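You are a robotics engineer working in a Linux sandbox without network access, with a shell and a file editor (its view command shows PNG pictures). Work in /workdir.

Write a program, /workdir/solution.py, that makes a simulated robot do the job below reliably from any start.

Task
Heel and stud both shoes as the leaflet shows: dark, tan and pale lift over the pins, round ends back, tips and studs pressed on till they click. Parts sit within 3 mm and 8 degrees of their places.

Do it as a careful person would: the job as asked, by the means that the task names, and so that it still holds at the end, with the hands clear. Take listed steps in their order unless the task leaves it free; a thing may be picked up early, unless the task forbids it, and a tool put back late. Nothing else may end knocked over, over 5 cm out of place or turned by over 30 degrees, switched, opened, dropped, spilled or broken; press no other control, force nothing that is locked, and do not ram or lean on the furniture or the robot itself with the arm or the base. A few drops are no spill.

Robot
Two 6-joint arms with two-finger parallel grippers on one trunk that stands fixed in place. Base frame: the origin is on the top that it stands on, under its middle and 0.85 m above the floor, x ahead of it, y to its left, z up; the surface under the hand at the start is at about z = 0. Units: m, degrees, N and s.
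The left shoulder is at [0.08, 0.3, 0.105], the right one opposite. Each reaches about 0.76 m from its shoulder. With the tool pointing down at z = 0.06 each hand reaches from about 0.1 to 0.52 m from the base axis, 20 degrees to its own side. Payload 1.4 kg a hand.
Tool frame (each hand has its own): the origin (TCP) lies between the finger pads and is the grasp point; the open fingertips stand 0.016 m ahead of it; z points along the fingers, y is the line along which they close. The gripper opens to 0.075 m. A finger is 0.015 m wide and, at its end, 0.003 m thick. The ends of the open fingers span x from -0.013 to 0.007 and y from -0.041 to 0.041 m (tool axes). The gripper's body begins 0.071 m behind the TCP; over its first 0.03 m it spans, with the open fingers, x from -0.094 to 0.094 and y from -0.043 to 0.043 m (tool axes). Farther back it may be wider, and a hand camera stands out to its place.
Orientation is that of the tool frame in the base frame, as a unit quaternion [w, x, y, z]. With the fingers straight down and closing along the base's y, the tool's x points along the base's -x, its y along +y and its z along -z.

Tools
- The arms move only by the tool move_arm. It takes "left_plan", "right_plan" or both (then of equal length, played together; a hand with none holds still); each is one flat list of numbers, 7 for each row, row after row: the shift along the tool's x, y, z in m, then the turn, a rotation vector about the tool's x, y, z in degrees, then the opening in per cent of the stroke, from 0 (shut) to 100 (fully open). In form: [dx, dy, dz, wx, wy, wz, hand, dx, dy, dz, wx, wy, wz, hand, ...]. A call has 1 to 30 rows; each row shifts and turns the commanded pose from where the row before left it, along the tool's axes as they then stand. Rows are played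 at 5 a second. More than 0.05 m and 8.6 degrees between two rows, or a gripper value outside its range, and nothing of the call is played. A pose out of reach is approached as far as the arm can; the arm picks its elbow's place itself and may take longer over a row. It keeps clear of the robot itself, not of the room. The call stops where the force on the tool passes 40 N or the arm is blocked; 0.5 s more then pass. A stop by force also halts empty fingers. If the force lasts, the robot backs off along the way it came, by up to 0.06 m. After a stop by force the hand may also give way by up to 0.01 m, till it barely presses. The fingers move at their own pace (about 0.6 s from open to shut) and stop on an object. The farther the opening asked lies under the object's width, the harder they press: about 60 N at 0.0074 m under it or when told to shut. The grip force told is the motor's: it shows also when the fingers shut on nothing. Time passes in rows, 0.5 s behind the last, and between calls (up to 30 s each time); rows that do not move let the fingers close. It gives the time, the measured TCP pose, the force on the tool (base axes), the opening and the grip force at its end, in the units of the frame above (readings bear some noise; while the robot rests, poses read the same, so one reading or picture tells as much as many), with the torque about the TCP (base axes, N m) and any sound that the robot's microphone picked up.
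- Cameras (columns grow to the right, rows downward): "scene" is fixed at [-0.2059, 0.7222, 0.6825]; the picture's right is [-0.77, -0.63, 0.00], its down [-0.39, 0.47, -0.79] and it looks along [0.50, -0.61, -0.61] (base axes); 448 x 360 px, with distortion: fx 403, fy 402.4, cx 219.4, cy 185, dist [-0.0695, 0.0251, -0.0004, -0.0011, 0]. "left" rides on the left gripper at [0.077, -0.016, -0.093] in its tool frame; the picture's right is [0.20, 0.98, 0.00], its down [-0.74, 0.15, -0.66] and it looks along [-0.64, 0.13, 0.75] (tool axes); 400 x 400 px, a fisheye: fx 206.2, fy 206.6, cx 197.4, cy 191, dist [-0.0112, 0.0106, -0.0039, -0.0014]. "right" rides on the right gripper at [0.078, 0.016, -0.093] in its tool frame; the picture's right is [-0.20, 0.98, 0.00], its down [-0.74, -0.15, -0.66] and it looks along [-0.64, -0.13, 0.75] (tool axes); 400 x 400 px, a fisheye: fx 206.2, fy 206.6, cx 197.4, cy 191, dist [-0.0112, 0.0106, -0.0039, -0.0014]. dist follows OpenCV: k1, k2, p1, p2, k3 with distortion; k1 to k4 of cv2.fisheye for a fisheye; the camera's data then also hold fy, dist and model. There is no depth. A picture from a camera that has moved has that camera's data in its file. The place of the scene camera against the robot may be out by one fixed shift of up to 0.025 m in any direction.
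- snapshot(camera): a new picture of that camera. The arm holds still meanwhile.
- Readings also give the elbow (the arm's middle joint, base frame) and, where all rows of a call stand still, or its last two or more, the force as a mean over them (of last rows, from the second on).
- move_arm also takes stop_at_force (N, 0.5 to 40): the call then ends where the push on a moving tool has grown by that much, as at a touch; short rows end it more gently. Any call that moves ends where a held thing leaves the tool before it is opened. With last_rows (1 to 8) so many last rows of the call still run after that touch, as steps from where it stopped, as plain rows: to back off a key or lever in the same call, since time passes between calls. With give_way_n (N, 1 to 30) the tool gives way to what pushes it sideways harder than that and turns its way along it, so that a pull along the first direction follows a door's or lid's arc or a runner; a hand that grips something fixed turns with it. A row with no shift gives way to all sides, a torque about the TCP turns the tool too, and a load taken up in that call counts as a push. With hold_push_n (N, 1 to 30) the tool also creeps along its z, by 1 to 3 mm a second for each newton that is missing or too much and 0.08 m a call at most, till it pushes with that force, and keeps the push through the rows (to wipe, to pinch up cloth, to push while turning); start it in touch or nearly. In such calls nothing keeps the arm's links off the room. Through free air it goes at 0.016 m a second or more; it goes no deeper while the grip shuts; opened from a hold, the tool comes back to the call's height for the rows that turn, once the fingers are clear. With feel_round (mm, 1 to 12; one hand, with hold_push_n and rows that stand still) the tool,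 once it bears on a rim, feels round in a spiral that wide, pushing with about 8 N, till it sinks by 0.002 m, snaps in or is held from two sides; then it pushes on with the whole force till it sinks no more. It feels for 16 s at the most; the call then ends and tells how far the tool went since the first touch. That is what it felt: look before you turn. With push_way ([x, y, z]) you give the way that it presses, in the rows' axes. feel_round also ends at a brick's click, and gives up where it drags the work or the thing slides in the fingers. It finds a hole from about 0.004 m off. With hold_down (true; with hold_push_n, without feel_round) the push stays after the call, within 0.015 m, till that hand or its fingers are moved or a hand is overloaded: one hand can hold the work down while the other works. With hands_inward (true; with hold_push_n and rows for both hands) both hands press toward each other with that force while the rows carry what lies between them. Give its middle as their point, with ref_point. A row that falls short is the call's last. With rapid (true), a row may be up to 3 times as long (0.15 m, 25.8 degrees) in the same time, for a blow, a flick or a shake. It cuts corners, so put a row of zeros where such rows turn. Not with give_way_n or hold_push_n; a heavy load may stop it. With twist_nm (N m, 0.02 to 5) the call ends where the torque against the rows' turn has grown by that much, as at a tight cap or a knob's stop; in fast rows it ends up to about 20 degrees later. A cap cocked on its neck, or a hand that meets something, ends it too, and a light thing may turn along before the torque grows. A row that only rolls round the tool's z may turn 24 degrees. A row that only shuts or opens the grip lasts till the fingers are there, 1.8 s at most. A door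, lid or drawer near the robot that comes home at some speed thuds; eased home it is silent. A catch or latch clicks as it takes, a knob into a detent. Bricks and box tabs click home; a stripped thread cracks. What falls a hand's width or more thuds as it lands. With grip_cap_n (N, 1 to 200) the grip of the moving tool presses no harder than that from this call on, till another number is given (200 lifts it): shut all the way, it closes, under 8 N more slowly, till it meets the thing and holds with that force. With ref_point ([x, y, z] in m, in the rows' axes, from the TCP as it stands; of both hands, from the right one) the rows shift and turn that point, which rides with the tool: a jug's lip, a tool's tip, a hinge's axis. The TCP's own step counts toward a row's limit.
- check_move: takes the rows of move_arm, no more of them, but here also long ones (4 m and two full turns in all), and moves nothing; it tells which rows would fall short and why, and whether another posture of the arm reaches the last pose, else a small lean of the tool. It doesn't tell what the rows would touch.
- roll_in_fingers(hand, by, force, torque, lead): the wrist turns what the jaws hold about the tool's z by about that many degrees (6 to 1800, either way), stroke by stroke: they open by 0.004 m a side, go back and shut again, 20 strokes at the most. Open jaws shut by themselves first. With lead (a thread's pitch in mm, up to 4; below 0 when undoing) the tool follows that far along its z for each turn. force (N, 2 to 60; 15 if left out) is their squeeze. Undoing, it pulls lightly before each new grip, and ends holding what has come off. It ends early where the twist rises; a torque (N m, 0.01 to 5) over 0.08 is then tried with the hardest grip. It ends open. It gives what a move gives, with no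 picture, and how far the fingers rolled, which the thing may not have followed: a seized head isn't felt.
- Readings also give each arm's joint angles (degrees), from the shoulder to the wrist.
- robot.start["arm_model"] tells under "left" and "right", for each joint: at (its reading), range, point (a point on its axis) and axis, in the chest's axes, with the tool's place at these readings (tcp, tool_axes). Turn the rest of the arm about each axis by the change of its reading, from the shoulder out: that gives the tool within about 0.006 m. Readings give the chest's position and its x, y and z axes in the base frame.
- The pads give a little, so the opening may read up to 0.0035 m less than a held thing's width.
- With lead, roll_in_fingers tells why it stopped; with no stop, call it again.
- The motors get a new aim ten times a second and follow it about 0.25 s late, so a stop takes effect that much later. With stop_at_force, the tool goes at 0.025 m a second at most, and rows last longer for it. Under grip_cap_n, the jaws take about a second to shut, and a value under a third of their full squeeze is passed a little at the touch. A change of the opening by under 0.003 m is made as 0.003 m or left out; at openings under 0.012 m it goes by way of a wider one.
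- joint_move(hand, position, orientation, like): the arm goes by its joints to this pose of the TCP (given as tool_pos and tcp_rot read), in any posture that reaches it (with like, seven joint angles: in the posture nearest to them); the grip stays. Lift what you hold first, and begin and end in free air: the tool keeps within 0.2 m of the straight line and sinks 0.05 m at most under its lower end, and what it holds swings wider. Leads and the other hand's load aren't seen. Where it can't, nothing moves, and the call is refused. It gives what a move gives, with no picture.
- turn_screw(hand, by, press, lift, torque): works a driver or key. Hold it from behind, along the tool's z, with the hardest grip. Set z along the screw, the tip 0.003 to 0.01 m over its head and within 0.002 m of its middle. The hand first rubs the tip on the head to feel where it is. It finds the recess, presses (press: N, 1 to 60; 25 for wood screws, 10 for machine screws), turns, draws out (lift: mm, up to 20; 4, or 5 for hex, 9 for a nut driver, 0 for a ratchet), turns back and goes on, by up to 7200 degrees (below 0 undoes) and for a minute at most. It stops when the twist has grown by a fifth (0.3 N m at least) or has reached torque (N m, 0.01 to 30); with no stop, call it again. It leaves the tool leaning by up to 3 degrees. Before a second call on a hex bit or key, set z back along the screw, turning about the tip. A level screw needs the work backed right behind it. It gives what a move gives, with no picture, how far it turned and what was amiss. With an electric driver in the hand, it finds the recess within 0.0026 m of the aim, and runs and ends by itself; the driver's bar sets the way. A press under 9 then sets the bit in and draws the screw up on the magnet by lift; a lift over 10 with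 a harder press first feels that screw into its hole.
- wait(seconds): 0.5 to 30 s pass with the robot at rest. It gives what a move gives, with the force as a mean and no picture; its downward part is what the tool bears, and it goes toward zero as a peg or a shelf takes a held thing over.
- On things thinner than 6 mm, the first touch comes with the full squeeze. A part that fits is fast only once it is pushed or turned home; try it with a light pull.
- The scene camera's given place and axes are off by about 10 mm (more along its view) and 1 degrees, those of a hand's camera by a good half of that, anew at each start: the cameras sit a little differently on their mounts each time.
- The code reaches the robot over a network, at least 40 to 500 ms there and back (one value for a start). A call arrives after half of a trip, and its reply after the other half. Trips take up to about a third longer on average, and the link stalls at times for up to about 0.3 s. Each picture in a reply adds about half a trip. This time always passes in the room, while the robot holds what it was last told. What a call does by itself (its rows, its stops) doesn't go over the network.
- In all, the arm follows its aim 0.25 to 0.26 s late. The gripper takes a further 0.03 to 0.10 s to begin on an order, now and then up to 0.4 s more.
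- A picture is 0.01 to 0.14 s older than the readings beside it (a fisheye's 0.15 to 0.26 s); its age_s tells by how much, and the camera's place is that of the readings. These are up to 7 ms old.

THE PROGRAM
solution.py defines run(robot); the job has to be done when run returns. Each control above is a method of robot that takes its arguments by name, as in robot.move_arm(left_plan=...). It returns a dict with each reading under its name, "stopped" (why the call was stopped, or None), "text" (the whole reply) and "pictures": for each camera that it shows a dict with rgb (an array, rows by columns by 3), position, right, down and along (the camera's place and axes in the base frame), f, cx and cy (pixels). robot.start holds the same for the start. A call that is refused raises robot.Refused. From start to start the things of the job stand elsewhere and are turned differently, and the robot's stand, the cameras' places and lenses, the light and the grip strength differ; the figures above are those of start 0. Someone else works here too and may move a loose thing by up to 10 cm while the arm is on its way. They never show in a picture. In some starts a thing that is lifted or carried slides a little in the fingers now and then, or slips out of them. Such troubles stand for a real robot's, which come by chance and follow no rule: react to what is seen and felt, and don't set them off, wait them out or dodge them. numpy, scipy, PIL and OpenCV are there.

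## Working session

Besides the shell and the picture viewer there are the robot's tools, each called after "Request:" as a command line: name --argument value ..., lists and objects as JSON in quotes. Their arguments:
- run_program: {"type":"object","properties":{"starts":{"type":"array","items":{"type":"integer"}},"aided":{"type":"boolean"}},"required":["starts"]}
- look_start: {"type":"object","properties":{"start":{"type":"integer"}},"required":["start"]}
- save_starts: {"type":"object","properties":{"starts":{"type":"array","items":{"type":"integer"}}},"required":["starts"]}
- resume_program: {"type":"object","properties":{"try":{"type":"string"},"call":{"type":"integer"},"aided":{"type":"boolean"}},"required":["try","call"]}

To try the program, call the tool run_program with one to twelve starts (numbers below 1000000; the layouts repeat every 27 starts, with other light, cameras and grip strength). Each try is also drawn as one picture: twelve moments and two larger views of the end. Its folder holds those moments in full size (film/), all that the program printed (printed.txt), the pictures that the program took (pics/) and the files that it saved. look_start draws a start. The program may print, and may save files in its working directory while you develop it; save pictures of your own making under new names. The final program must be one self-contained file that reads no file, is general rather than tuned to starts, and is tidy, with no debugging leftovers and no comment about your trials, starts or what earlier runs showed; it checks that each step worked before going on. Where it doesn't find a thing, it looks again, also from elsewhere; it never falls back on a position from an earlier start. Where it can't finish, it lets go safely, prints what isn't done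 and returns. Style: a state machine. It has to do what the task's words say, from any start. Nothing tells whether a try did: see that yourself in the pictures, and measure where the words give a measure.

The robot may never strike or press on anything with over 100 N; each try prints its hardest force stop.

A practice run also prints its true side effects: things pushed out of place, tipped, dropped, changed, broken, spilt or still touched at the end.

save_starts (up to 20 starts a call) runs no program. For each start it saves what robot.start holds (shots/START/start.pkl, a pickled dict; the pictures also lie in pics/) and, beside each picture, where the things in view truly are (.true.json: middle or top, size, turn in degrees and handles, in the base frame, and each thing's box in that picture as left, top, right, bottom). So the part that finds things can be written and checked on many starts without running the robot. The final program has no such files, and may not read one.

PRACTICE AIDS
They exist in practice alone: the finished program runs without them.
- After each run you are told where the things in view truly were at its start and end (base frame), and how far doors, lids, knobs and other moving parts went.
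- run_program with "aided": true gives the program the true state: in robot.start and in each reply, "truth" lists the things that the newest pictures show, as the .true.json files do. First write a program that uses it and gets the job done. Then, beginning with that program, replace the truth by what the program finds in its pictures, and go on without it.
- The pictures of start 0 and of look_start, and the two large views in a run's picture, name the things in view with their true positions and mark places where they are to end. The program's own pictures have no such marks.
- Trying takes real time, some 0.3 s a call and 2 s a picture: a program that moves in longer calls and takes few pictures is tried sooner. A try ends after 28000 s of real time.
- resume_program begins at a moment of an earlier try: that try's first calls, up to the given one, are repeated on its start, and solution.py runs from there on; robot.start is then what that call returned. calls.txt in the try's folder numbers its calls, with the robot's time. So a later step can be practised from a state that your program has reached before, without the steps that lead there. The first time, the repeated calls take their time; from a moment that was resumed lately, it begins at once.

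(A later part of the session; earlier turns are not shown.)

```bash
cd /workdir && cat src/g_find.py src/e_align.py src/f_belief.py
```

```text
# ---------------------------------------------------------------------------- finding things in a picture

def in_camera(view, T, spread):
    """A pose in the room and its spread there, as a pose and a covariance in the camera's frame."""
    turn = np.kron(np.eye(2), view.pose[:3, :3])
    return inv(view.pose) @ T, turn.T @ np.diag(np.square(spread)) @ turn


def placings(view, shape, poses, shifts, width):
    """The poses, each shifted to where the shape's edges show best, the best first."""
    scored = []
    for T in poses:
        points, _, normals = marks(view, shape, inv(view.pose) @ T, view.free)
        if len(points) >= 8:
            few = slice(None, None, len(points) // 50 + 1)
            px = view.project(points[few] + (shifts @ view.pose[:3, :3])[:, None])
            score = edge_score(view, shape, px, normals[few], width)
            scored.append((score.max(), shifted(T, shifts[score.argmax()])))
    return [T for _, T in sorted(scored, key=lambda pair: -pair[0])]


def square(half, pace):
    ticks = np.arange(-half, half + 1, pace)
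    return level_grid(ticks, ticks, 0).reshape(-1, 3)


def heel_kinds(view, T):
    """The kinds of lift or tip that the top face of a part at T looks like."""
    face = np.vstack([f * TIP.rim for f in (0.85, 0.7)] + [np.outer(np.arange(-15, 16, 3), Y)]) + 5 * UP
    colours, seen = view.at(apply(T, face))
    if seen.mean() < 0.5:
        return []
    red, green, blue = typical = np.median(colours[seen], 0)
    if np.percentile(length(colours[seen] - typical), 85) > 0.12 * length(typical) + 10:
        return []
    if red > 2.15 * blue:
        return [TAN]
    if green > 0.62 * view.light:
        return [PALE] * int(red > 1.25 * blue)
    return [DARK] * int(red > 1.14 * green) + [TIP] * int(0.85 * green < red < 1.3 * green)


def bores_show(view, shape, T):
    for bore in shape.bores:
        middle = bore.mean(0)
        inside, seen = view.at(apply(T, np.vstack([middle, middle + 1.7 * CIRCLE])))
        around = view.at(apply(T, middle + 8 * CIRCLE))[0]
        if seen.all() and inside.sum(1).min() > 0.87 * np.percentile(around.sum(1), 15):
            return False
    return True


class TopView:
    """The table around a camera as seen from above, at the height of the parts, one cell to the mm."""

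    def __init__(self, view):
        self.view = view
        eye, ticks = view.pose[:3, 3], np.arange(-270, 271)
        self.points = level_grid(eye[0] + ticks, eye[1] + ticks, 14)
        self.colour, self.seen = view.at(self.points)
        self.seen &= unit(eye - self.points)[..., 2] > 0.45

    def heels(self):
        """Shapes and poses of the lifts and tips, from their pairs of holes or as dark patches."""
        view, grey = self.view, self.colour.mean(2)
        hollow = 1 - grey / np.maximum(morph(grey, cv2.MORPH_CLOSE, 13), 1)
        holes = peaks(hollow * (depth_in(self.seen) > 7), 0.17, 8)
        guesses = [((holes[a] + holes[b]) / 2, bearing(holes[a] - holes[b]) + np.array([0, 180]))
                   for a, b in sorted(cKDTree(holes).query_pairs(26.5)) if length(holes[a] - holes[b]) > 19.5]
        dark = depth_in(morph(self.seen & (self.colour[..., 2] < 0.5 * view.light), cv2.MORPH_CLOSE, 9))
        guesses += [(cell, np.arange(0, 360, 15)) for cell in peaks(dark, 16, 30) if dark[tuple(cell)] < 40]
        found = []
        for cell, yaws in guesses:
            centre = self.points[0, 0] + [*cell, -5]
            if all(length(centre - T[:3, 3]) > 25 for _, T in found):
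                fits = [fit for shape in heel_kinds(view, pose(0.8 * np.eye(3), centre + UP))
                        for fit in self.heel_fits(shape, centre, yaws)]
                if fits:
                    fit = max(fits, key=lambda fit: fit.count * (2 - 1 / fit.share))
                    found.append((fit.shape, view.pose @ fit.Z))
        return found

    def heel_fits(self, shape, centre, yaws):
        view, tried = self.view, []
        for T in placings(view, shape, [pose(rot(UP * yaw), centre) for yaw in yaws], square(6, 2), 1.5):
            if all(angle(T[:3, 0], other) > 50 for other in tried):
                tried.append(T[:3, 0])
                fit = Sighting(view, shape, *in_camera(view, T, [4, 4, 6, 5, 5, 7]))
                T = view.pose @ fit.Z
                if (fit.share > 0.75 and fit.count > 28 and -6 < T[2, 3] < 26 and shape in heel_kinds(view, T)
                        and bores_show(view, shape, T)):
                    yield fit

    def studs(self):
        """Outlines of the black patches that have a stud's size and stand out from the ground."""
        light = self.view.light
        neutral = self.colour[..., 1] - self.colour[..., 0] < 0.06 * light
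        black = np.clip((0.55 - tint(self.colour) / light) / 0.15, 0, 1) * neutral * self.seen
        black = morph(black.astype(np.float32), cv2.MORPH_CLOSE, 7)
        found = []
        for cell in peaks(cv2.GaussianBlur(black, (0, 0), 3.5) - cv2.GaussianBlur(black, (0, 0), 10), 0.27, 12):
            point = self.points[tuple(cell)]
            colours, seen = self.view.at(point + 18 * CIRCLE)
            if seen.sum() >= 9 and (seen & (tint(colours) > 0.7 * light)).sum() >= 5:
                outline = Outline(self.view, self.view.pose, point)
                if outline.round and all(length(outline.centre - other.centre) > 10 for other in found):
                    found.append(outline)
        return found


class Outline:
    """A stud's silhouette in one picture, and how well it suits each way that the stem may point.

    The picture is laid, in mm, on a plane that faces the camera and goes through the guessed centre.
    """
    RISE = np.linspace(-1, 1, 900)
    AXES = compass(137.508 * np.arange(900)) * np.sqrt(1 - RISE ** 2)[:, None] + np.outer(RISE, UP)
    SPOKES = compass(np.arange(0, 360, 10))[:, :2]
    FACE = level_grid(np.arange(-9, 10), np.arange(-9, 10), 0).reshape(-1, 3)[:, :2]

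    def __init__(self, view, camera, centre, reach=3, free=None):
        self.view, self.camera = view, camera
        self.free = view.free if free is None else free
        self.face(centre)
        shifts = square(reach, 1)[:, :2]
        rings = [np.nan_to_num(np.clip(self.shade(shifts[:, None] + r * self.SPOKES), 0.35, 0.7), nan=0.5).mean(1)
                 for r in (3, 6, 13)]
        self.face(centre + shifts[(2 * rings[2] - rings[1] - rings[0] - 0.002 * length(shifts)).argmax()] @ self.plane)
        rim = self.rim()
        self.agreed = 0
        if len(rim) >= 10:
            self.fit(rim)
        self.round = self.agreed >= 19 and self.agreed > 0.68 * len(rim)

    def face(self, centre):
        self.centre, self.eye = centre, self.camera[:3, 3]
        self.toward = unit(self.eye - centre)
        across = unit(np.cross(self.camera[:3, 1], self.toward))
        self.plane = np.array([across, np.cross(self.toward, across)])

    def shade(self, places):
        """Tint at places of the plane as a share of the light; not a number where the view is blocked."""
        px = self.view.project(apply(inv(self.camera), self.centre + places @ self.plane))
        return np.where(self.view.within(px, self.free), tint(self.view.sample(px)) / self.view.light, np.nan)

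    def rim(self):
        radii = np.arange(0.5, 15, 0.25)
        shade = self.shade(self.SPOKES[:, None] * radii[:, None])
        step = np.nan_to_num((shade[:, 11:] - shade[:, 5:-6]) * (shade[:, :-11] < 0.55))
        radii = radii[8:-3]
        peak = (step >= np.roll(step, 1, 1)) & (step >= np.roll(step, -1, 1))
        i, k = np.arange(len(step)), np.clip((np.minimum(step, 0.35) * (radii + 4) * peak).argmax(1), 1, len(radii) - 2)
        a, b, c = step[i, k - 1], step[i, k], step[i, k + 1]
        found = (b > 0.08) & (a > 0) & (c > 0) & peak[i, k]
        return (self.SPOKES * (radii[k] + 0.125 * (a - c) / np.minimum(a - 2 * b + c, -1e-6))[:, None])[found]

    def fit(self, rim):
        lean = self.AXES @ self.plane.T
        along = np.abs(lean @ self.SPOKES.T)
        support = 8.4 * np.sqrt(np.maximum(1 - along ** 2, 0)) + 3.9 * along + 0.35

        def beyond(points):
            return (points - state[:, None, :2]) @ self.SPOKES.T - support[:, None]

        state = np.zeros((len(self.AXES), 3))
        for scale in (2.0, 1.0, 0.5, 0.4):
            excess = beyond(rim)
            J = np.dstack([self.SPOKES[excess.argmax(2)], np.ones(excess.shape[:2])])
            error = excess.max(2) - state[:, 2:]
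            weighted = (J / (1 + (error[..., None] / scale) ** 2)).transpose(0, 2, 1)
            prior = np.diag([0.01, 0.01, 2])
            state += np.linalg.solve(weighted @ J + prior, weighted @ error[..., None] - prior @ state[..., None])[..., 0]
        error = beyond(rim).max(2) - state[:, 2:]
        self.agreed, self.swell = (np.abs(error) < 0.5).sum(1).max(), state[:, 2]
        self.centres = self.centre + state[:, :2] @ self.plane
        shade = self.shade(self.FACE)
        inside = (beyond(self.FACE).max(2) < -1.3) & np.isfinite(shade)
        bright = np.nan_to_num(np.clip((shade - np.nanpercentile(shade, 35) - 0.17) / 0.15, 0, 1))
        places = self.FACE - state[:, None, :2]
        height = np.clip((places @ lean[..., None])[..., 0] / (length(lean)[:, None] ** 2 + 1e-6), 4.5, 11.5)
        stem = np.clip(3.3 - length(places - height[..., None] * lean[:, None]), 0, 1) * (self.AXES @ self.toward > 0)[:, None]
        self.cost = (np.log1p(np.minimum((error / 0.35) ** 2, 8)).sum(1) + (self.swell / 0.4) ** 2
                     + (inside * (0.6 * bright * (1 - stem) + 0.2 * stem * (1 - bright))).sum(1))

    @classmethod
    def weights(cls, cost):
        """Weights of the axes around the best one, and the cost's lead over the axes far from it."""
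        near = cls.AXES @ cls.AXES[cost.argmin()] > np.cos(28 * RAD)
        weights = np.exp((cost.min() - cost) / 2) * near
        return weights / weights.sum(), cost[~near].min() - cost.min()

    def information(self, weights, noise):
        """The centre that this picture gives for weighted axes, with the inverse of its covariance."""
        centre = weights @ self.centres
        distance = length(self.eye - centre)
        along = np.outer(self.toward, self.toward)
        centre = centre + self.toward * distance * (weights @ self.swell) / 9.5
        return centre, (np.eye(3) - along) / noise ** 2 + along / (distance ** 2 / 3000) ** 2


def stud_pose(centre, stem):
    """The pose of a stud whose stem points this way."""
    swing = np.cross(-UP, stem)
    return pose(rot(unit(swing + 1e-9 * X) * angle(-UP, stem)), centre)

# ---------------------------------------------------------------------------- fitting a shape to a picture

def marks(view, shape, Z, free):
    """Edge points of a shape at pose Z (camera frame), with their pixels and outward picture normals."""
    points, tangents, outward = shape.edges(inv(Z)[:3, 3])
    points = apply(Z, points)
    px = view.project(points)
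    along = unit(view.project(points + 0.1 * tangents @ Z[:3, :3].T) - px)
    normals = along[:, ::-1] * [1, -1]
    normals *= np.sign(((view.project(points + 0.1 * unit(outward) @ Z[:3, :3].T) - px) * normals).sum(1))[:, None]
    seen = view.within(px, free)
    return points[seen], px[seen], normals[seen]


def pixel_motion(view, points, origin):
    """How the pixels of points move with each of the six motions of their body (n, 2, 6)."""
    px = view.project(points)
    shift = np.stack([(view.project(points + 0.05 * axis) - px) / 0.05 for axis in np.eye(3)], -1)
    return np.concatenate([shift, np.cross((points - origin)[:, None], shift) * RAD], -1)


def edge_score(view, shape, px, normals, width):
    """Mean strength of the edges at these pixels, for any number of leading axes."""
    inner, outer = (view.sample(px + side * width * normals, how=cv2.INTER_LINEAR) for side in (-1, 1))
    return np.clip(shape.contrast(inner, outer, inner, outer) / view.light, 0, 0.25).mean(-1)


class Sighting:
    """A shape fitted to a picture, from a guess Z of its pose in the camera's frame with a covariance.

    Z is then the fitted pose, `information` and `pull` are what the picture alone says about it,
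    and `share` is the part of the expected marks that were found.
    """
    EDGE_NOISE = 0.45
    NUISANCE = np.array([0.3, 0.15, 0.15])

    def __init__(self, view, shape, Z, covariance, free=None):
        self.view, self.shape, self.Z = view, shape, Z
        self.free = view.free if free is None else free
        self.share = self.count = self.holes = self.surprise = 0
        points, px, normals = marks(view, shape, Z, self.free)
        d, reach = self.shift(points, px, normals, covariance) if len(points) >= 6 else (np.zeros(6), 4)
        prior = np.zeros((9, 9))
        prior[:6, :6], prior[6:, 6:] = np.linalg.inv(covariance), np.diag(self.NUISANCE ** -2.0)
        state = np.r_[d, 0, 0, 0]
        for reach in [*np.geomspace(reach, 2, 2 + int(reach / 2)), 2]:
            self.Z = moved(Z, state[:6])
            J, offsets, noise, expected = self.match(np.round(2 * reach) / 2)
            if len(J) < 5:
                return
            step = np.r_[np.zeros(6), state[6:]]
            for _ in range(3):
                weights = 1 / noise ** 2 / (1 + ((offsets - J @ step) / (noise + 0.3 * (reach - 2)) / 1.5) ** 2)
                H, g = J.T @ (J * weights[:, None]), J.T @ (weights * offsets)
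                step = np.linalg.solve(H + prior, g - prior[:, :6] @ state[:6])
            state = np.r_[state[:6] + step[:6], step[6:]]
        blend = H[:6, 6:] @ np.linalg.inv(H[6:, 6:] + prior[6:, 6:])
        self.information = H[:6, :6] - blend @ H[6:, :6]
        self.pull = g[:6] - blend @ g[6:] - self.information @ step[:6]
        self.Z = moved(Z, state[:6])
        self.covariance = np.linalg.inv(self.information + prior[:6, :6])
        self.surprise = np.sqrt(state[:6] @ prior[:6, :6] @ state[:6])
        close = np.abs(offsets - J @ step) < 1.7 * noise
        self.count, self.share = close.sum(), close.sum() / expected
        self.holes = close[len(J) - 2 * self.holes:].reshape(-1, 2).all(1).sum()

    def shift(self, points, px, normals, covariance):
        """First motion, from the picture shift that suits the edges best, and the reach left to search."""
        motion = pixel_motion(self.view, points, self.Z[:3, 3])
        common = motion.mean(0)
        spread = common @ covariance @ common.T + np.eye(2)
        span = min(3 * np.sqrt(np.linalg.eigvalsh(spread)[-1]), 60)
        pace = max(1.0, span / 12)
        ticks = np.arange(-int(span / pace), int(span / pace) + 1) * pace
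        shifts = np.stack(np.meshgrid(ticks, ticks), -1).reshape(-1, 2)
        few = slice(None, None, len(px) // 60 + 1)
        score = edge_score(self.view, self.shape, px[few] + shifts[:, None], normals[few], max(1.5, pace))
        score *= 1 - 0.02 * ((shifts @ np.linalg.inv(spread)) * shifts).sum(1)
        gain = covariance @ common.T @ np.linalg.inv(spread)
        across = np.einsum('ni,nij->nj', normals, motion)
        left = ((across @ (covariance - gain @ common @ covariance)) * across).sum(1)
        return gain @ shifts[score.argmax()], np.clip(2 * np.sqrt(left.mean()) + pace, 3, 10)

    def match(self, reach):
        """Rows of the linear fit for the marks found within reach, and how many were expected."""
        view, Z = self.view, self.Z
        points, px, normals = marks(view, self.shape, Z, self.free)
        offsets, strength = view.edges(px, normals, reach, self.shape.contrast)
        found, expected = strength > 0, len(points)
        crowding = np.clip(2.5 / np.median(length(np.diff(px, axis=0))), 1, 4) if len(px) > 1 else 1
        noise = self.EDGE_NOISE * np.sqrt(crowding * (1 + (0.08 / strength[found]) ** 2))
        points, normals, offsets, swell = points[found], normals[found], offsets[found], np.ones(found.sum())
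        self.holes = 0
        for rim in self.shape.holes(inv(Z)[:3, 3]):
            rim = apply(Z, rim)
            offset = view.spot(view.project(rim), reach, self.free)
            if offset is not None:
                blur = 0.2 + self.shape.HOLE_NOISE * view.focal[0] / length(rim[0])
                points, normals = np.vstack([points, rim.mean(0), rim.mean(0)]), np.vstack([normals, np.eye(2)])
                offsets, noise, swell = np.r_[offsets, offset], np.r_[noise, blur, blur], np.r_[swell, 0, 0]
                expected, self.holes = expected + 2, self.holes + 1
        J = np.einsum('ni,nij->nj', normals, pixel_motion(view, points, Z[:3, 3]))
        return np.c_[J, swell, normals], offsets, noise, expected


# ---------------------------------------------------------------------------- calibration

class Belief:
    """Kalman filter for one arm: how it differs from its readings, and where the jack and one part are."""
    OFFSET, SAG, SLACK, PLAY, DRIFT, STAND, MOUNT, JACK, PART = (slice(6 * i, 6 * i + 6) for i in range(9))
    MEAN = np.r_[np.zeros(6), 0, 0.04, 0.18, 0.15, 0.09, 0, 0, 0, 0, 0.16, 0.3, 0,
                 -0.165, -0.025, 0, -0.02, -0.07, -0.055, np.zeros(10), -0.8, np.zeros(19)]
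    WANDER = np.array([0.07, 0.07, 0.07, 0.15, 0.15, 0.12])
    SPREAD = np.r_[0.6, 0.7, 0.7, 3, 1, 3, 0.001, 0.08, 0.1, 0.2, 0.2, 0.001, 0.001, 0.02, 0.02, 0.15, 0.15, 0.001,
                   0.05, 0.03, 0.03, 0.04, 0.05, 0.05, WANDER, 12, 6, 6, 0.3, 0.6, 0.01, 4, 4, 6, 0.5, 0.5, 0.5,
                   np.ones(12)]

    def __init__(self, chain):
        self.chain = chain
        self.x, self.P = self.MEAN.copy(), np.diag(self.SPREAD ** 2)
        self.anchors = {self.JACK.start: pose(), self.PART.start: pose()}

    def factors(self, q, way):
        """What each joint's offset, sag, slack, play and drift are multiplied by in this posture."""
        weight = self.chain.weight(q)
        return np.array([np.ones(6), weight, np.tanh(weight / 0.15), way, np.ones(6)])

    def bias(self, q, way):
        return (self.factors(q, way) * self.x[:30].reshape(5, 6)).sum(0)

    def stand(self):
        return moved(pose(), self.x[self.STAND])

    def mount(self):
        return self.chain.camera @ moved(pose(), self.x[self.MOUNT])

    def tool(self, q, way):
        return self.stand() @ self.chain.fk(q + self.bias(q, way))

    def joints(self, T, way=np.zeros(6)):
        """The readings at which the tool truly is at T, or None."""
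        true = self.chain.ik(inv(self.stand()) @ T)
        return None if true is None else true - self.bias(true - self.x[self.OFFSET], way)

    def thing(self, slot):
        return moved(self.anchors[slot.start], self.x[slot])

    def place(self, slot, T, spread):
        """Start afresh with the jack or a part at T."""
        self.anchors[slot.start], self.x[slot] = T, 0
        self.P[slot], self.P[:, slot] = 0, 0
        self.loosen(slot, spread)

    def loosen(self, slot, spread):
        self.P[slot, slot] += np.diag(np.square(spread))

    def wander(self, travel):
        """Let the part of the joints' error that the model lacks fade with their travel."""
        keep = np.exp(-(length(travel) / 40 + np.abs(travel) / 10))
        self.x[self.DRIFT] *= keep
        self.P[self.DRIFT] *= keep[:, None]
        self.P[:, self.DRIFT] *= keep
        self.loosen(self.DRIFT, self.WANDER * np.sqrt(1 - keep ** 2))

    def predict(self, slot, q, way):
        """Pose in the camera's frame of the thing in a slot (None: of the tool), and its Jacobian."""
        stand, mount = self.stand(), self.mount()
        tool, points, axes = self.chain.links(q + self.bias(q, way))
        tool, points, axes = stand @ tool, apply(stand, points), axes @ stand[:3, :3].T
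        camera = tool @ mount
        thing = tool if slot is None else self.thing(slot)

        def swing(axes, points):
            return np.vstack([np.cross(axes, thing[:3, 3] - points).T * RAD, axes.T])

        def free_motion(T):
            return np.hstack([np.vstack([T[:3, :3], np.zeros((3, 3))]), swing(T[:3, :3].T, T[:3, 3])])

        H = np.zeros((6, len(self.x)))
        H[:, self.MOUNT] = -free_motion(camera)
        if slot is not None:
            H[:, :30] = -np.tile(swing(axes, points), 5) * self.factors(q, way).ravel()
            H[:, self.STAND] = -free_motion(stand)
            H[:, slot] = np.eye(6)
        return inv(camera) @ thing, np.kron(np.eye(2), camera[:3, :3].T) @ H

    def expect(self, slot, q, way):
        Z, H = self.predict(slot, q, way)
        return Z, H @ self.P @ H.T + np.diag([0.1, 0.1, 0.1, 0.05, 0.05, 0.05]) ** 2

    def learn(self, slot, q, way, sighting):
        start, information = self.x.copy(), sighting.information
        for _ in range(3):
            Z, H = self.predict(slot, q, way)
            gain = self.P @ H.T @ np.linalg.inv(np.eye(6) + information @ H @ self.P @ H.T)
            gap = difference(Z, sighting.Z) + H @ (start - self.x)
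            self.x = start + gain @ (sighting.pull - information @ gap)
        self.P = self.P - gain @ information @ H @ self.P
        self.P = (self.P + self.P.T) / 2
        if slot is not None:
            self.anchors[slot.start], self.x[slot] = self.thing(slot), 0
```

```bash
cd /workdir && cat src/a_geometry.py src/b_chain.py src/c_view.py src/d_shapes.py tmp/c.py
```

```text
"""Heel and stud two shoes with a two-armed robot.

The left hand stacks the lifts and tips on the pins, the right hand sets the studs.  Each arm
calibrates itself on the shoes and keeps doing so with every picture.  The job is the state
machine in the class Job.  Lengths are in mm, angles in degrees, forces in N.
"""
import cv2
import numpy as np
from scipy.spatial import cKDTree
from scipy.spatial.transform import Rotation

# ---------------------------------------------------------------------------- geometry

X, Y, UP = np.eye(3)
RAD = np.pi / 180


def length(v):
    return np.linalg.norm(v, axis=-1)


def unit(v):
    return np.asarray(v, float) / (length(v)[..., None] + 1e-12)


def rot(vector):
    return cv2.Rodrigues(np.asarray(vector, float) * RAD)[0]


def rotvec(R):
    return Rotation.from_matrix(R).as_rotvec() / RAD


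def pose(R=np.eye(3), p=(0, 0, 0)):
    T = np.eye(4)
    T[:3, :3], T[:3, 3] = R, p
    return T


def inv(T):
    return pose(T[:3, :3].T, -T[:3, :3].T @ T[:3, 3])


def apply(T, points):
    return np.asarray(points, float) @ T[:3, :3].T + T[:3, 3]


def moved(T, d):
    """T shifted by d[:3] and turned about its own origin by d[3:], both in the outer axes."""
    return pose(rot(d[3:]) @ T[:3, :3], T[:3, 3] + d[:3])


def difference(A, B):
    """The d for which moved(B, d) is A."""
    return np.r_[A[:3, 3] - B[:3, 3], rotvec(A[:3, :3] @ B[:3, :3].T)]


def shifted(T, d):
    return pose(T[:3, :3], T[:3, 3] + d)


def compass(heading):
    a = np.asarray(heading, float) * RAD
    return np.stack([np.cos(a), np.sin(a), 0 * a], -1)


def bearing(v):
    return np.arctan2(v[1], v[0]) / RAD


def angle(a, b):
    return np.arccos(np.clip(unit(a) @ unit(b), -1, 1)) / RAD


def wrapped(degrees):
    return (degrees + 180) % 360 - 180


def nearest_rotation(M):
    u, _, v = np.linalg.svd(M)
    return u @ v


def tool_pose(p, heading, lean, at=(0, 0, 0)):
    """Fingers down and leaning forward toward the heading, camera behind; tool point `at` is on p."""
    R = rot(UP * heading) @ rot(Y * (180 - lean))
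    return pose(R, np.asarray(p, float) - R @ np.asarray(at, float))


def box_distance(points, low, high):
    excess = np.maximum(np.asarray(low, float) - points, points - np.asarray(high, float))
    return length(np.maximum(excess, 0)) + np.minimum(excess.max(-1), 0)


def column_distance(points, centre, radius, top):
    excess = np.stack([length(points[..., :2] - np.asarray(centre)[:2]) - radius, points[..., 2] - top], -1)
    return length(np.maximum(excess, 0)) + np.minimum(excess.max(-1), 0)


# ---------------------------------------------------------------------------- the robot's build

class Chain:
    """Kinematics of one arm."""
    UPPER, FORE, BEND, WRIST, SHOULDER = 264.0, 252.2, 13.76, 74.4, 20.0
    HAND = np.array([44.0, 0, 165.6])
    LOW = np.array([-148, -88, 2, -88, 2, -118.0])
    HIGH = np.array([173, 118, 175, 88, 178, 118.0])
    MASSES = np.array([1.05, 0.45, 0.4, 0.8])
    CARRIES = np.array([[0, 0, 0, 0], [1, 1, 1, 1], [0, 1, 1, 1], [0, 0, 1, 1], [0, 0, 0, 1], [0, 0, 0, 1]])

    def __init__(self, side):
        s = self.sign = 1.0 if side == 'left' else -1.0
        self.base = np.array([60, 300 * s, 105.0])
        axes = [[0.2026 * s, -0.7384, -0.6432], [0.9792, 0.1527 * s, 0.1332 * s], [0, -0.6569, 0.754]]
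        self.camera = pose(nearest_rotation(axes), [77.42, -15.82 * s, -93.8])

    def links(self, q):
        """The tool's pose, and a point on each joint's axis with that axis."""
        s = self.sign
        plane = rot(-s * q[0] * UP)
        shoulder = self.base + self.SHOULDER * plane[:, 0]
        elbow = shoulder + self.UPPER * plane @ rot(q[1] * Y)[:, 2]
        wrist = elbow + self.FORE * plane @ rot((q[1] + q[2] - self.BEND) * Y)[:, 2]
        pitched = plane @ rot((q[1] + q[2] + q[3]) * Y)
        knuckle = wrist + self.WRIST * pitched[:, 2]
        R = pitched @ rot(-s * (q[4] - 90) * X) @ rot(-s * q[5] * UP)
        points = np.array([self.base, shoulder, elbow, wrist, knuckle, knuckle])
        axes = np.array([-s * UP, plane[:, 1], plane[:, 1], plane[:, 1], -s * pitched[:, 0], -s * R[:, 2]])
        return pose(R, knuckle + R @ self.HAND), points, axes

    def fk(self, q):
        return self.links(q)[0]

    def ik(self, T):
        """Joint angles for a tool pose, or None where the arm is too short."""
        s, R = self.sign, T[:3, :3]
        w = T[:3, 3] - R @ self.HAND - self.base
        local = rot(-bearing(w) * UP) @ R
        pitch = np.arctan2(local[0, 2], local[2, 2]) % (2 * np.pi)
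        side = -np.arcsin(np.clip(local[1, 2], -1, 1))
        roll = np.arctan2(local[1, 0], local[1, 1])
        r = np.hypot(w[0], w[1]) - self.SHOULDER - self.WRIST * np.sin(pitch)
        z = w[2] - self.WRIST * np.cos(pitch)
        cosine = (r * r + z * z - self.UPPER ** 2 - self.FORE ** 2) / (2 * self.UPPER * self.FORE)
        if abs(cosine) > 1:
            return None
        bend = np.arccos(cosine)
        lift = np.arctan2(r, z) - np.arctan2(self.FORE * np.sin(bend), self.UPPER + self.FORE * cosine)
        lift, bend, pitch, side, roll = np.array([lift, bend, pitch, side, roll]) / RAD
        bend += self.BEND
        return np.array([-s * bearing(w), lift, bend, pitch - lift - bend, 90 - s * side, -s * roll])

    def margin(self, q):
        return -np.inf if q is None else np.minimum(q - self.LOW, self.HIGH - q).min()

    def torques(self, q, at, force):
        """Joint torques (N m) of a force on the tool point `at`."""
        T, points, axes = self.links(q)
        return np.cross(axes, apply(T, at) - points) @ force / 1000

    def weight(self, q):
        """Joint torques (N m) of the arm's own weight."""
        T, points, axes = self.links(q)
        centres = np.vstack([points[2:5], apply(T, [-44, 0, -110])])
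        rise = np.cross(axes[:, None], centres[None] - points[:, None])[..., 2]
        return -0.00981 * (rise * self.CARRIES) @ self.MASSES


class Hand:
    """The gripper's form in the tool frame."""
    STROKE, TIP = 75.0, 15.7
    CORNERS = np.array([[7, 0, TIP], [-3.3, 0, TIP]])
    EDGE = np.array([[-38.3, 0, -29.3], [-29.6, 0, -17.3], [-21.5, 0, -5.3], [-12.3, 0, 6.7], [-3.3, 0, 15.7],
                     [7, 1.1, 15.7], [7, 3.3, 6.7], [7, 4.9, -3.3], [7, 6.7, -13.3], [7, 10.7, -23.3],
                     [7, 14.8, -33.3], [7, 19, -43.3]])
    ROOT = np.array([[7, 27, -60], [7, 0, -60], [-35, 27, -60], [-35, 13, -32], [-15, 6, -8], [-70, 0, -52],
                     [-70, 27, -60]])
    BODY = np.array([[x, y, z] for x in (8, -46, -98) for y in (-43, 0, 43) for z in (-62, -100)], float)

    @classmethod
    def fingers(cls, opening):
        finger = np.vstack([cls.EDGE, cls.ROOT]) + Y * opening / 2
        return np.array([finger, finger * [1, -1, 1]])

    @classmethod
    def balls(cls, opening, sign):
        """Centres and radii of balls that outline the hand with its camera and the room it wants."""
        centres = np.vstack([*cls.fingers(opening), cls.BODY, [[45, -8 * sign, -105], [85, -18 * sign, -103]]])
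        return centres, np.clip(4.5 - 0.12 * centres[:, 2], 2.5, 10) + np.r_[np.zeros(len(centres) - 2), 10, 16]

    @classmethod
    def pinch(cls, lean, depth):
        """The tool point that takes a part's middle when the lower finger corner is `depth` under it."""
        x = np.interp(lean, [-30, 0, 20, 35, 45], [-2, 1, 1.5, 4.4, 5])
        corner = ((cls.CORNERS[:, 0] - x) * np.sin(lean * RAD)).max()
        return np.array([x, 0, cls.TIP - (depth - corner) / np.cos(lean * RAD)])


# ---------------------------------------------------------------------------- pictures

def redness(colour):
    return (colour[..., 0] - colour[..., 1]) / (colour[..., 0] + colour[..., 1] + 10)


def tint(colour):
    """Brightness plus colourfulness: low only for what is black."""
    return colour.mean(-1) + np.ptp(colour, axis=-1)


def disc(diameter):
    return cv2.getStructuringElement(cv2.MORPH_ELLIPSE, (diameter, diameter))


def morph(image, how, diameter):
    if image.dtype == bool:
        return cv2.morphologyEx(image.view(np.uint8), how, disc(diameter)) > 0
    return cv2.morphologyEx(image, how, disc(diameter))


def depth_in(mask):
    return cv2.distanceTransform(mask.view(np.uint8), cv2.DIST_L2, cv2.DIST_MASK_PRECISE)


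def peaks(image, least, apart):
    """Indices of the local maxima of an image, highest first."""
    found = np.argwhere((image >= morph(image, cv2.MORPH_DILATE, 5)) & (image > least))
    kept = np.zeros((0, 2), int)
    for peak in found[np.argsort(-image[tuple(found.T)])]:
        if (length(kept - peak) > apart).all():
            kept = np.vstack([kept, peak])
    return kept


def level_grid(x, y, z):
    return np.stack(np.meshgrid(x, y, [z], indexing='ij'), -1)[:, :, 0].astype(float)


class View:
    """One picture of a hand camera.  `read` is the camera's pose as told, `pose` as estimated."""
    LAST_ROW = 250

    def __init__(self, picture):
        self.focal = np.array([picture['f'], picture['fy']])
        self.centre = np.array([picture['cx'], picture['cy']])
        self.lens = np.asarray(picture['dist'], float)
        axes = np.array([picture['right'], picture['down'], picture['along']]).T
        self.read = self.pose = pose(nearest_rotation(axes), np.asarray(picture['position']) * 1000)
        self.colour = cv2.GaussianBlur(np.asarray(picture['rgb'], np.float32), (0, 0), 0.6)
        self.grey = self.colour.mean(2)
        rows, columns = np.indices(self.grey.shape)
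        self.open = ((np.hypot(columns - self.centre[0], rows - self.centre[1]) < self.focal[0] * 1.03)
                     & (rows > 3) & (rows < self.LAST_ROW) & (columns > 3) & (columns < columns.max() - 3))
        self.light = np.percentile(self.grey[self.open], 75)
        self.free = self.open.copy()

    def bend(self, a):
        s, k = a * a, self.lens
        return a * (1 + s * (k[0] + s * (k[1] + s * (k[2] + s * k[3]))))

    def project(self, points):
        """Pixels of points given in the camera's frame."""
        r = np.hypot(points[..., 0], points[..., 1]) + 1e-9
        a = np.arctan2(r, points[..., 2])
        bent = self.bend(np.minimum(a, 1.45)) + np.maximum(a - 1.45, 0)
        return points[..., :2] * (bent / r)[..., None] * self.focal + self.centre

    def pixels(self, points):
        return self.project(apply(inv(self.pose), points))

    def rays(self, px):
        """Directions in the camera's frame."""
        m = (px - self.centre) / self.focal
        a = bent = length(m) + 1e-9
        for _ in range(5):
            a = a + bent - self.bend(a)
        return np.concatenate([m * (np.sin(a) / bent)[..., None], np.cos(a)[..., None]], -1)

    def sample(self, px, image=None, how=cv2.INTER_CUBIC):
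        image = self.colour if image is None else image
        flat = np.asarray(px, np.float32).reshape(-1, 2)
        if not len(flat):
            return np.zeros(px.shape[:-1] + image.shape[2:], image.dtype)
        grid = np.resize(flat, (len(flat) // 1024 + 1, 1024, 2))
        values = cv2.remap(image, grid, None, how).reshape(grid.size // 2, -1)
        return values[:len(flat)].reshape(px.shape[:-1] + image.shape[2:])

    def within(self, px, mask):
        return self.sample(px, mask.view(np.uint8), cv2.INTER_NEAREST) > 0

    def at(self, points):
        """Colours at points of the room, and whether the picture shows them."""
        px = self.pixels(points)
        return self.sample(px), self.within(px, self.free)

    def cover(self, points, margin):
        """Mask of what a convex body with these points (camera frame) hides."""
        mask = np.zeros(self.grey.shape, np.uint8)
        hull = cv2.convexHull(self.project(points).round().astype(np.int32))
        cv2.fillConvexPoly(mask, hull, 1)
        cv2.polylines(mask, [hull], True, 1, 2 * margin + 1)
        return mask > 0

    def edges(self, px, normals, reach, contrast):
        """Offset along its normal of the best edge near each pixel, and that edge's strength."""
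        t = np.arange(-reach - 3, reach + 3.1, 0.5)
        along = normals[:, ::-1] * [-1, 1]
        spread = np.array([-0.8, 0, 0.8])[:, None] * along[:, None, None]
        profile = self.sample(px[:, None, None] + t[:, None, None] * normals[:, None, None] + spread).mean(2)
        step = contrast(profile[:, 3:-7], profile[:, 7:-3], profile[:, :-10], profile[:, 10:]) / self.light
        t, middle = t[6:-6], step[:, 1:-1]
        peak = (middle >= step[:, :-2]) & (middle > step[:, 2:]) & (middle > 0.04)
        score = peak * np.sqrt(np.maximum(middle, 0)) * np.exp(-0.5 * (t / (0.8 * reach)) ** 2)
        i, k = np.arange(len(px)), score.argmax(1)
        a, b, c = step[i, k], step[i, k + 1], step[i, k + 2]
        found = score[i, k] > 0
        return t[k] + found * 0.25 * (a - c) / np.minimum(a - 2 * b + c, -1e-6), found * b

    def spot(self, rim, reach, free):
        """Offset of a dark spot from the place of its expected rim, or None."""
        middle = rim.mean(0)
        half = np.abs(rim - middle).max(0) + 2.5
        at = middle
        for grow in (reach, reach / 2, 0, 0):
            size = np.ceil(half + grow).astype(int)
            grid = np.mgrid[-size[0]:size[0] + 1, -size[1]:size[1] + 1].reshape(2, -1).T
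            radius = length(grid / (half + grow))
            window = grid[radius <= 1] + at
            seen = self.within(window, free)
            if seen.mean() < (0.6 if grow else 0.97):
                return None
            grey = self.sample(window[seen], self.grey)
            ground = np.median(grey[radius[radius <= 1][seen] > 0.7])
            dark = np.maximum(1 - grey / ground, 0)
            if dark.max() < 0.17:
                return None
            weight = np.maximum(dark - 0.35 * dark.max(), 0)
            at = weight @ window[seen] / weight.sum()
        if length(at - middle) > reach + 1 or weight[radius[radius <= 1][seen] > 0.8].sum() > 0.12 * weight.sum():
            return None
        return at - middle


# ---------------------------------------------------------------------------- shapes
# A shape gives the edge points (with their tangents and a direction toward their outer side) and the
# rims of the holes that an eye at a given place sees, and says how its edges stand out in a picture.

CIRCLE = compass(np.arange(0, 360, 30))


def along_line(nodes, spacing):
    """Evenly spread points of a polyline, with their tangents."""
    run = np.r_[0, np.cumsum(length(np.diff(nodes, axis=0)))]
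    count = int(run[-1] / spacing)
    places = (np.arange(count) + 0.5) * run[-1] / count
    before, points, after = (np.stack([np.interp(places + d, run, c) for c in nodes.T], -1) for d in (-0.5, 0, 0.5))
    return points, unit(after - before)


def brighter_outside(inner, outer, far_inner, far_outer):
    return (outer - inner).mean(-1)


class Fingers:
    HOLE_NOISE = 0
    contrast = staticmethod(brighter_outside)

    def __init__(self, opening):
        points, tangents = along_line(Hand.EDGE + Y * opening / 2, 2.5)
        self.back = np.tile(points[:, 0] < -3, 2)
        self.points, self.tangents = (np.vstack([a, a * [1, -1, 1]]) for a in (points, tangents))
        self.outward = np.vstack([points - [-5, opening / 2 + 3, -15], (points - [-5, opening / 2 + 3, -15]) * [1, -1, 1]])

    def edges(self, eye):
        seen = ~self.back | ((self.points[:, 1] - eye[1]) * np.sign(self.points[:, 1]) > 8)
        return self.points[seen], self.tangents[seen], self.outward[seen]

    def holes(self, eye):
        return []


class Prism:
    """A part with upright sides.  Its origin is at half height, between its holes if it has any."""
    HOLE_NOISE = 0.6

    def __init__(self, name, outline, height, spacing, bores=()):
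        self.name, self.height = name, height
        self.rim, self.tangents = along_line(np.vstack([outline, outline[:1]]), spacing)
        self.normals = np.cross(self.tangents, UP)
        self.low, self.high = outline.min(0), outline.max(0)
        self.middle = (self.low + self.high) / 2
        self.radius = length(outline - self.middle).max()
        self.corners = np.vstack([outline + UP * height / 2, outline - UP * height / 2])
        self.bores = [np.array([x, 0, height / 2]) + 2.75 * CIRCLE for x in bores]

    def edges(self, eye):
        facing = ((eye - self.rim) * self.normals).sum(1) > 0
        points, tangents = [], []
        for side in (1, -1):
            seen = facing != (side * eye[2] > self.height / 2)
            points.append(self.rim[seen] + side * UP * self.height / 2)
            tangents.append(self.tangents[seen])
        if abs(unit(eye)[2]) < 0.85:
            for ends in (np.argmin, np.argmax):
                sideways = (self.corners @ unit(np.cross(UP, eye))) / length(self.corners - eye)
                points.append(self.corners[ends(sideways)] * [1, 1, 0] + np.outer([-0.2, 0.2], UP * self.height))
                tangents.append([UP, UP])
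        points = np.vstack(points)
        return points, np.vstack(tangents), points - self.middle

    def holes(self, eye):
        return self.bores if unit(eye)[2] > 0.3 else []

    def contrast(self, inner, outer, far_inner, far_outer):
        if self in (TAN, PALE):
            step = outer - inner
            return np.abs(step.mean(-1)) + 1.5 * length(step - step.mean(-1, keepdims=True))
        return (outer - inner).mean(-1) * np.clip(4 - 5 * far_inner.mean(-1) / (far_outer.mean(-1) + 1), 0, 1)


def heel_shape(name, radius, height, bores=(-11.5, 11.5)):
    """Round at the back, flat toward +x."""
    arc = compass(np.linspace(90, 270, 25)) * radius - 2 * X
    return Prism(name, np.vstack([arc, [[26, -radius, 0], [26, radius, 0]]]), height, 4.0, bores)


HEELS = DARK, TAN, PALE, TIP = (heel_shape('dark lift', 29, 10), heel_shape('tan lift', 27, 10),
                                heel_shape('pale lift', 25, 10), heel_shape('tip', 23.5, 9, ()))
STUD = Prism('stud', 9 * compass(np.arange(0, 360, 7.5)), 9, 2.3)
STEM_END = np.array([0, 0, -11.5])


class Jack:
    """The two shoes on their jack, toes toward +x, origin on the table, with what is already fitted."""
    HOLE_NOISE = 0.15
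    SPAN, SOLE, SEAT, PINS, PIN_TOP = 99.85, 135.15, 105.0, -86.2, 140.0
    HOLES = np.array([[x, side * y, 135.15] for side in (1, -1) for x, y in ((67, 18), (25, 21))])
    SEAM = np.array([
        [-117.6, 0, 97.5], [-116, 6.5, 97.5], [-113.1, 12.3, 97.5], [-109.4, 17.4, 97.3], [-104.7, 21.5, 97.3],
        [-99.6, 25, 97.4], [-93.7, 27.1, 97.5], [-87.4, 28.6, 97.5], [-80, 28.9, 97.5], [-72, 29, 97.5],
        [-64, 28.2, 97.5], [-55, 27.4, 97.4], [-48.1, 27.3, 101.2], [-40.1, 27, 106.2], [-24, 29.4, 115.6],
        [-16, 31.4, 120.2], [-4.4, 34.7, 127.4], [8, 37.7, 127.4], [15.9, 39.2, 127.3], [31.9, 41.4, 127.4],
        [48.3, 41.5, 127.4], [56.4, 40.9, 127.4], [73, 38.5, 127.4], [89.9, 33.3, 127.3], [98.7, 29.6, 127.4],
        [108, 23.3, 127.0], [116.3, 15, 127.0], [120.6, 8.5, 127.1], [122.5, 0, 127.3]])

    def __init__(self):
        points, tangents = along_line(self.SEAM, 5.0)
        halves = [(points * [1, side, 1] + Y * shoe * self.SPAN, tangents * [side, 1, side])
                  for shoe in (1, -1) for side in (1, -1)]
        self.points, self.tangents = (np.vstack(a) for a in zip(*halves))
        self.normals = unit(np.cross(UP, self.tangents))
        self.fitted = []

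    def places(self):
        """Shape and pose of each part, in the leaflet's order."""
        order = []
        for level, shape in enumerate(HEELS):
            z = self.SEAT + 10 * level + 5
            order += [(shape, pose(p=[self.PINS, shoe * self.SPAN, z])) for shoe in (1, -1)]
        for shoe in (1, -1):
            order += [(STUD, pose(p=hole + Y * shoe * self.SPAN + 4.7 * UP)) for hole in self.HOLES]
        return order

    def distance(self, points, fitted=True):
        """Rough distance of points from the jack, negative inside it."""
        x, z = points[..., 0], points[..., 2]
        y = np.abs(np.abs(points[..., 1]) - self.SPAN)
        along, width, height = self.SEAM.T
        beside = np.hypot(x - np.clip(x, -88, 85), y) - np.interp(np.clip(x, -88, 85), along, width) - 1
        excess = np.stack([beside, z - np.interp(x, along, height) - 8, 45 - z], -1)
        distance = length(np.maximum(excess, 0)) + np.minimum(excess.max(-1), 0)
        folded = np.stack([x, y, z], -1)
        solids = [box_distance(points, [-100, -135, -20], [45, 135, 12]), column_distance(folded, [-70, 0], 16, 60),
                  box_distance(folded, [self.PINS - 14, -2.5, 90], [self.PINS + 14, 2.5, self.PIN_TOP])]
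        for shape, T in self.fitted if fitted else ():
            solids.append(column_distance(points, T[:3, 3], shape.high[1], T[2, 3] + shape.height / 2))
        return np.minimum(distance, np.min(solids, 0))

    def hides(self, points, eye, skip):
        """Whether the jack stands between the eye and each point, farther than `skip` from the point."""
        ways = eye - points
        steps = np.linspace(0, 1, 14)[:, None, None] * (length(ways)[:, None] - skip) + skip
        return (self.distance(points + unit(ways) * steps, False) < 0).any(0)

    def edges(self, eye):
        seen = (unit(eye - self.points) * self.normals).sum(1) > 0.22
        seen[seen] = ~self.hides(self.points[seen], eye, 30)
        return self.points[seen], self.tangents[seen], np.tile(UP, (seen.sum(), 1))

    def holes(self, eye):
        centres = [hole + Y * shoe * self.SPAN for shoe in (1, -1) for hole in self.HOLES]
        return [c + 3.1 * CIRCLE for c in centres if unit(eye - c)[2] > 0.1 and length(eye - c) < 330
                and all(length(c - T[:3, 3]) > 10 for _, T in self.fitted)]

    @staticmethod
    def contrast(inner, outer, far_inner, far_outer):
        red = np.clip((redness(far_inner) - 0.24) / 0.08, 0, 1)
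        tan = np.clip((0.36 - redness(far_outer)) / 0.08, 0, 1) * (redness(far_outer) > 0.05)
        return (outer[..., 1] - inner[..., 1]) * red * tan

import sys,pickle,json,glob,time
for f in sorted(glob.glob('/workdir/src/*.py')): exec(compile(open(f).read(),f,'exec'))
np.set_printoptions(precision=2,suppress=True,linewidth=190)
def pics(run): return [e for e in pickle.load(open(run+'/log.pkl','rb')) if e['kind']=='pic']
def draw(v,items,s=2,crop=(0,0,400,250),text=''):
    x0,y0,x1,y1=crop; im=cv2.resize(np.clip(v.colour[y0:y1,x0:x1,::-1],0,255).astype(np.uint8),None,fx=s,fy=s,interpolation=cv2.INTER_CUBIC)
    for px,c in items:
        for p in px: cv2.circle(im,tuple(((p-[x0,y0]+.5)*s-.5).round().astype(int).tolist()),0 if s<3 else 1,c,-1)
    cv2.putText(im,text,(2,11),0,.4,(0,255,255),1); return im
def sheet(ims,cols,name='tmp/a.png'):
    ims=list(ims)
    while len(ims)%cols: ims.append(ims[0]*0)
    cv2.imwrite('/workdir/'+name,np.vstack([np.hstack(ims[i:i+cols]) for i in range(0,len(ims),cols)]))
def jack_true(st):
    TJ=[x for x in json.load(open(f'/workdir/shots/{st%27}/pics/000_scene.true.json'))['things'] if 'jack' in x['name']][0]
    return pose(rot(UP*(TJ['yaw']+90)),[TJ['centre'][0]*1000,TJ['centre'][1]*1000,0])
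def view_of(e):
    v=View(e['pic']); v.pose=e['pose']; ch=Chain(e['side']); M=ch.camera@moved(pose(),e['x'][Belief.MOUNT])
    for f in Hand.fingers(e['opening']): v.free&=~v.cover(apply(inv(M),f),2)
    return v
```

```bash
cd /workdir && cut -c1-210 runs/020_start0/verbose.txt | grep -n "" | sed -n 1,140p | awk 'length>0' | head -75
```

```text
1:CALIBRATE t=0 call=0 todo=16
2:   find_jack True 0.94/62/h4/s2.6 [230.   44.6  -0. ]
3:   jack True 0.80/70/h4/s2.5 #7
4:   jack True 0.85/58/h8/s1.2 #10
5:SURVEY t=15 call=10 todo=16
6:   stock #13 da(163,411|-86)x1 ta(261,346|-18)x1 pa(221,260|1)x1 da(303,262|-0)x1 ta(391,260|1)x1 ti(268,439|134)x1
7:   stock #16 da(163,411|-86)x1 ta(261,345|-18)x2 pa(220,262|-1)x2 da(302,260|-1)x2 ta(391,260|1)x2 ti(268,439|134)x2 pa(388,354|-2)x1
8:   stock #19 da(163,411|-86)x1 ta(261,345|-18)x2 pa(220,262|-1)x2 da(300,265|-1)x3 ta(386,264|-1)x3 ti(268,439|134)x2 pa(389,362|-1)x2 ti(350,458|-1)x1
9:CHOOSE t=29 call=19 todo=16
10:REACH t=29 call=19 todo=16
11:   plan dark lift [300.4 265.   11.4] ['61:0/10', '70:-90/20']
12:   stock #23 da(163,411|-86)x1 ta(260,350|-17)x3 pa(220,262|-1)x2 da(300,265|-1)x2 ta(388,264|-2)x3 ti(268,443|134)x3 pa(389,362|-1)x2 ti(350,458|-1)x2
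13:   locate False 0.98/58/h1/s1.1 #23 [300.4 265.   12.5] off [ 0.6  0.  53.8] | err [-2.6  2.4 -0.4] tilt 2/0 dyaw -1
14:FORGET t=33 call=23 todo=16
15:CHOOSE t=33 call=23 todo=16
16:REACH t=33 call=23 todo=16
17:   plan dark lift [162.7 411.    9.6] ['39:180/20', '42:180/10']
18:   stock #27 da(165,412|-86)x2 ta(263,348|-18)x3 pa(220,262|-1)x2 ta(388,264|-2)x3 ti(271,441|133)x3 pa(389,362|-1)x2 ti(350,458|-1)x2
19:   locate True 0.98/58/h2/s0.0 #27 [164.6 411.8  10. ] off [-1.1 -1.2 54.1] | err [-2.3  0.5  0.1] tilt 11/11 dyaw 0
20:CLOSE_IN t=39 call=27 todo=16
21:   locate False 0.97/57/h2/s1.0 #29 [164.4 411.4  10. ] off [ 1.2  1.5 18. ] | err [-2.  -0.6 -0. ] tilt 11/11 dyaw 0
22:FORGET t=42 call=29 todo=16
23:CHOOSE t=42 call=29 todo=16
24:SEARCH t=42 call=29 todo=16
25:   stock #32 ta(263,348|-18)x3 pa(221,265|-2)x3 ta(388,264|-2)x3 ti(271,441|133)x3 pa(389,362|-1)x3 ti(350,458|-1)x2 da(302,264|-0)x1
26:CHOOSE t=50 call=32 todo=16
27:REACH t=50 call=32 todo=16
28:   plan dark lift [302.1 264.    9. ] ['74:0/10', '89:-90/20']
29:   stock #36 ta(260,350|-17)x3 pa(221,265|-2)x3 ta(388,264|-1)x3 ti(267,443|134)x3 pa(389,362|-1)x3 ti(350,458|-1)x3
30:   locate False 0.98/58/h1/s0.8 #36 [301.5 264.7  11.5] off [ 2.1 -0.8 52.5] | err [-1.8  2.  -1.5] tilt 2/0 dyaw -0
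31:FORGET t=56 call=36 todo=16
32:CHOOSE t=56 call=36 todo=16
33:SEARCH t=56 call=36 todo=16
34:   stock #39 ta(260,350|-17)x3 pa(223,266|-3)x3 ta(388,264|-1)x3 ti(267,443|134)x3 pa(389,362|-1)x3 ti(350,458|-1)x3 da(303,264|-0)x1
35:CHOOSE t=61 call=39 todo=16
36:REACH t=61 call=39 todo=16
37:   plan dark lift [303.4 264.4   9.7] ['64:0/10', '83:-90/20']
38:   stock #43 ta(260,349|-17)x3 pa(223,266|-3)x3 ta(388,264|-2)x3 ti(267,443|134)x3 pa(389,362|-1)x3 ti(350,458|-1)x3 da(301,265|-1)x2
39:   locate True 0.95/56/h0/s0.1 #43 [301.1 265.1  11.9] off [ 1.9  2.4 51.4] | err [-2.2  2.4 -1.1] tilt 2/0 dyaw -0
40:CLOSE_IN t=67 call=43 todo=16
41:   locate True 0.97/57/h1/s1.3 #45 [301.1 264.8  12.2] off [ 0.4  0.6 17.3] | err [-2.2  1.9 -0.8] tilt 2/0 dyaw -0
42:   locate True 0.95/56/h1/s0.9 #47 [301.  264.8  12.3] off [ 0.6 -0.1  2.4] | err [-2.3  1.8 -0.6] tilt 2/0 dyaw -0
43:   locate True 0.93/55/h1/s0.4 #49 [300.9 264.8  12.4] off [ 0.7 -0.2  2.3] | err [-2.4  1.8 -0.5] tilt 2/0 dyaw -0
44:   locate True 0.95/56/h1/s0.3 #51 [300.9 264.8  12.5] off [ 0.8 -0.1  2.2] | err [-2.4  1.8 -0.5] tilt 1/0 dyaw -0
45:GRASP t=76 call=51 todo=16
46:ROUTE t=80 call=53 todo=16
47:   measure True 0.90/38/h1/s2.9 #54 open 57.6 [ 6.7  1.1 14.7] slant 11
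48:TURN t=80 call=54 todo=16
49:   ways ['3:[316.1 268.1  28.7] t0', '74:[316.4 269.8  28.7] t0']
50:   measure True 0.95/40/h1/s0.3 #58 open 57.6 [ 6.7  1.2 14.7] slant 11
51:   locate False 0.95/56/h1/s0.6 #62 [309.6 268.9  12.7] off [ 1.6 -0.5 32. ] | err [-1.6  1.7 -0.3] tilt 2/0 dyaw -1
52:CHOOSE t=89 call=62 todo=16
53:REACH t=89 call=62 todo=16
54:   plan dark lift [309.6 268.9  12.7] ['5:-90/20']
55:   stock #66 ta(261,347|-17)x3 pa(213,259|2)x3 ta(389,263|-1)x3 ti(267,443|134)x3 pa(389,362|-1)x3 ti(350,458|-1)x3 da(310,268|-7)x3
56:   locate True 0.97/57/h0/s0.1 #66 [310.4 267.7  11.7] off [-0.6  1.9 54.7] | err [-0.7  0.6 -1.3] tilt 1/0 dyaw -0
57:CLOSE_IN t=95 call=66 todo=16
58:   locate False 0.98/56/h0/s1.2 #68 [310.5 267.7  12.4] off [-0.2  0.7 16. ] | err [-0.3  0.7 -0.6] tilt 1/0 dyaw -0
59:FORGET t=98 call=68 todo=16
60:CHOOSE t=98 call=68 todo=16
61:SEARCH t=98 call=68 todo=16
62:   stock #71 ta(261,347|-17)x3 pa(221,266|-3)x3 ta(389,263|-1)x3 ti(267,443|134)x3 pa(389,362|-1)x3 ti(350,458|-1)x3 da(310,268|-7)x1
63:CHOOSE t=104 call=71 todo=16
64:REACH t=104 call=71 todo=16
65:   plan dark lift [310.2 268.2   9.6] ['5:-90/20']
66:   stock #75 ta(261,347|-16)x3 pa(212,259|3)x3 ta(389,262|-1)x3 ti(267,443|134)x3 pa(389,362|-1)x3 ti(350,458|-1)x3 da(310,267|-7)x2
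67:   locate True 0.97/57/h0/s0.1 #75 [310.3 267.4  11.8] off [ 0.   1.4 51. ] | err [-0.5  0.4 -1.1] tilt 1/0 dyaw -0
68:CLOSE_IN t=112 call=75 todo=16
69:   locate False 0.98/56/h0/s0.7 #77 [310.4 267.3  12.2] off [-0.2  0.8 17. ] | err [-0.4  0.3 -0.8] tilt 1/0 dyaw -0
70:FORGET t=114 call=77 todo=16
71:CHOOSE t=114 call=77 todo=16
72:SEARCH t=114 call=77 todo=16
73:   stock #80 ta(261,347|-16)x3 pa(222,266|0)x3 ta(389,262|-1)x3 ti(267,443|134)x3 pa(389,362|-1)x3 ti(350,458|-1)x3 da(311,269|-7)x1
74:CHOOSE t=121 call=80 todo=16
75:REACH t=121 call=80 todo=16
```

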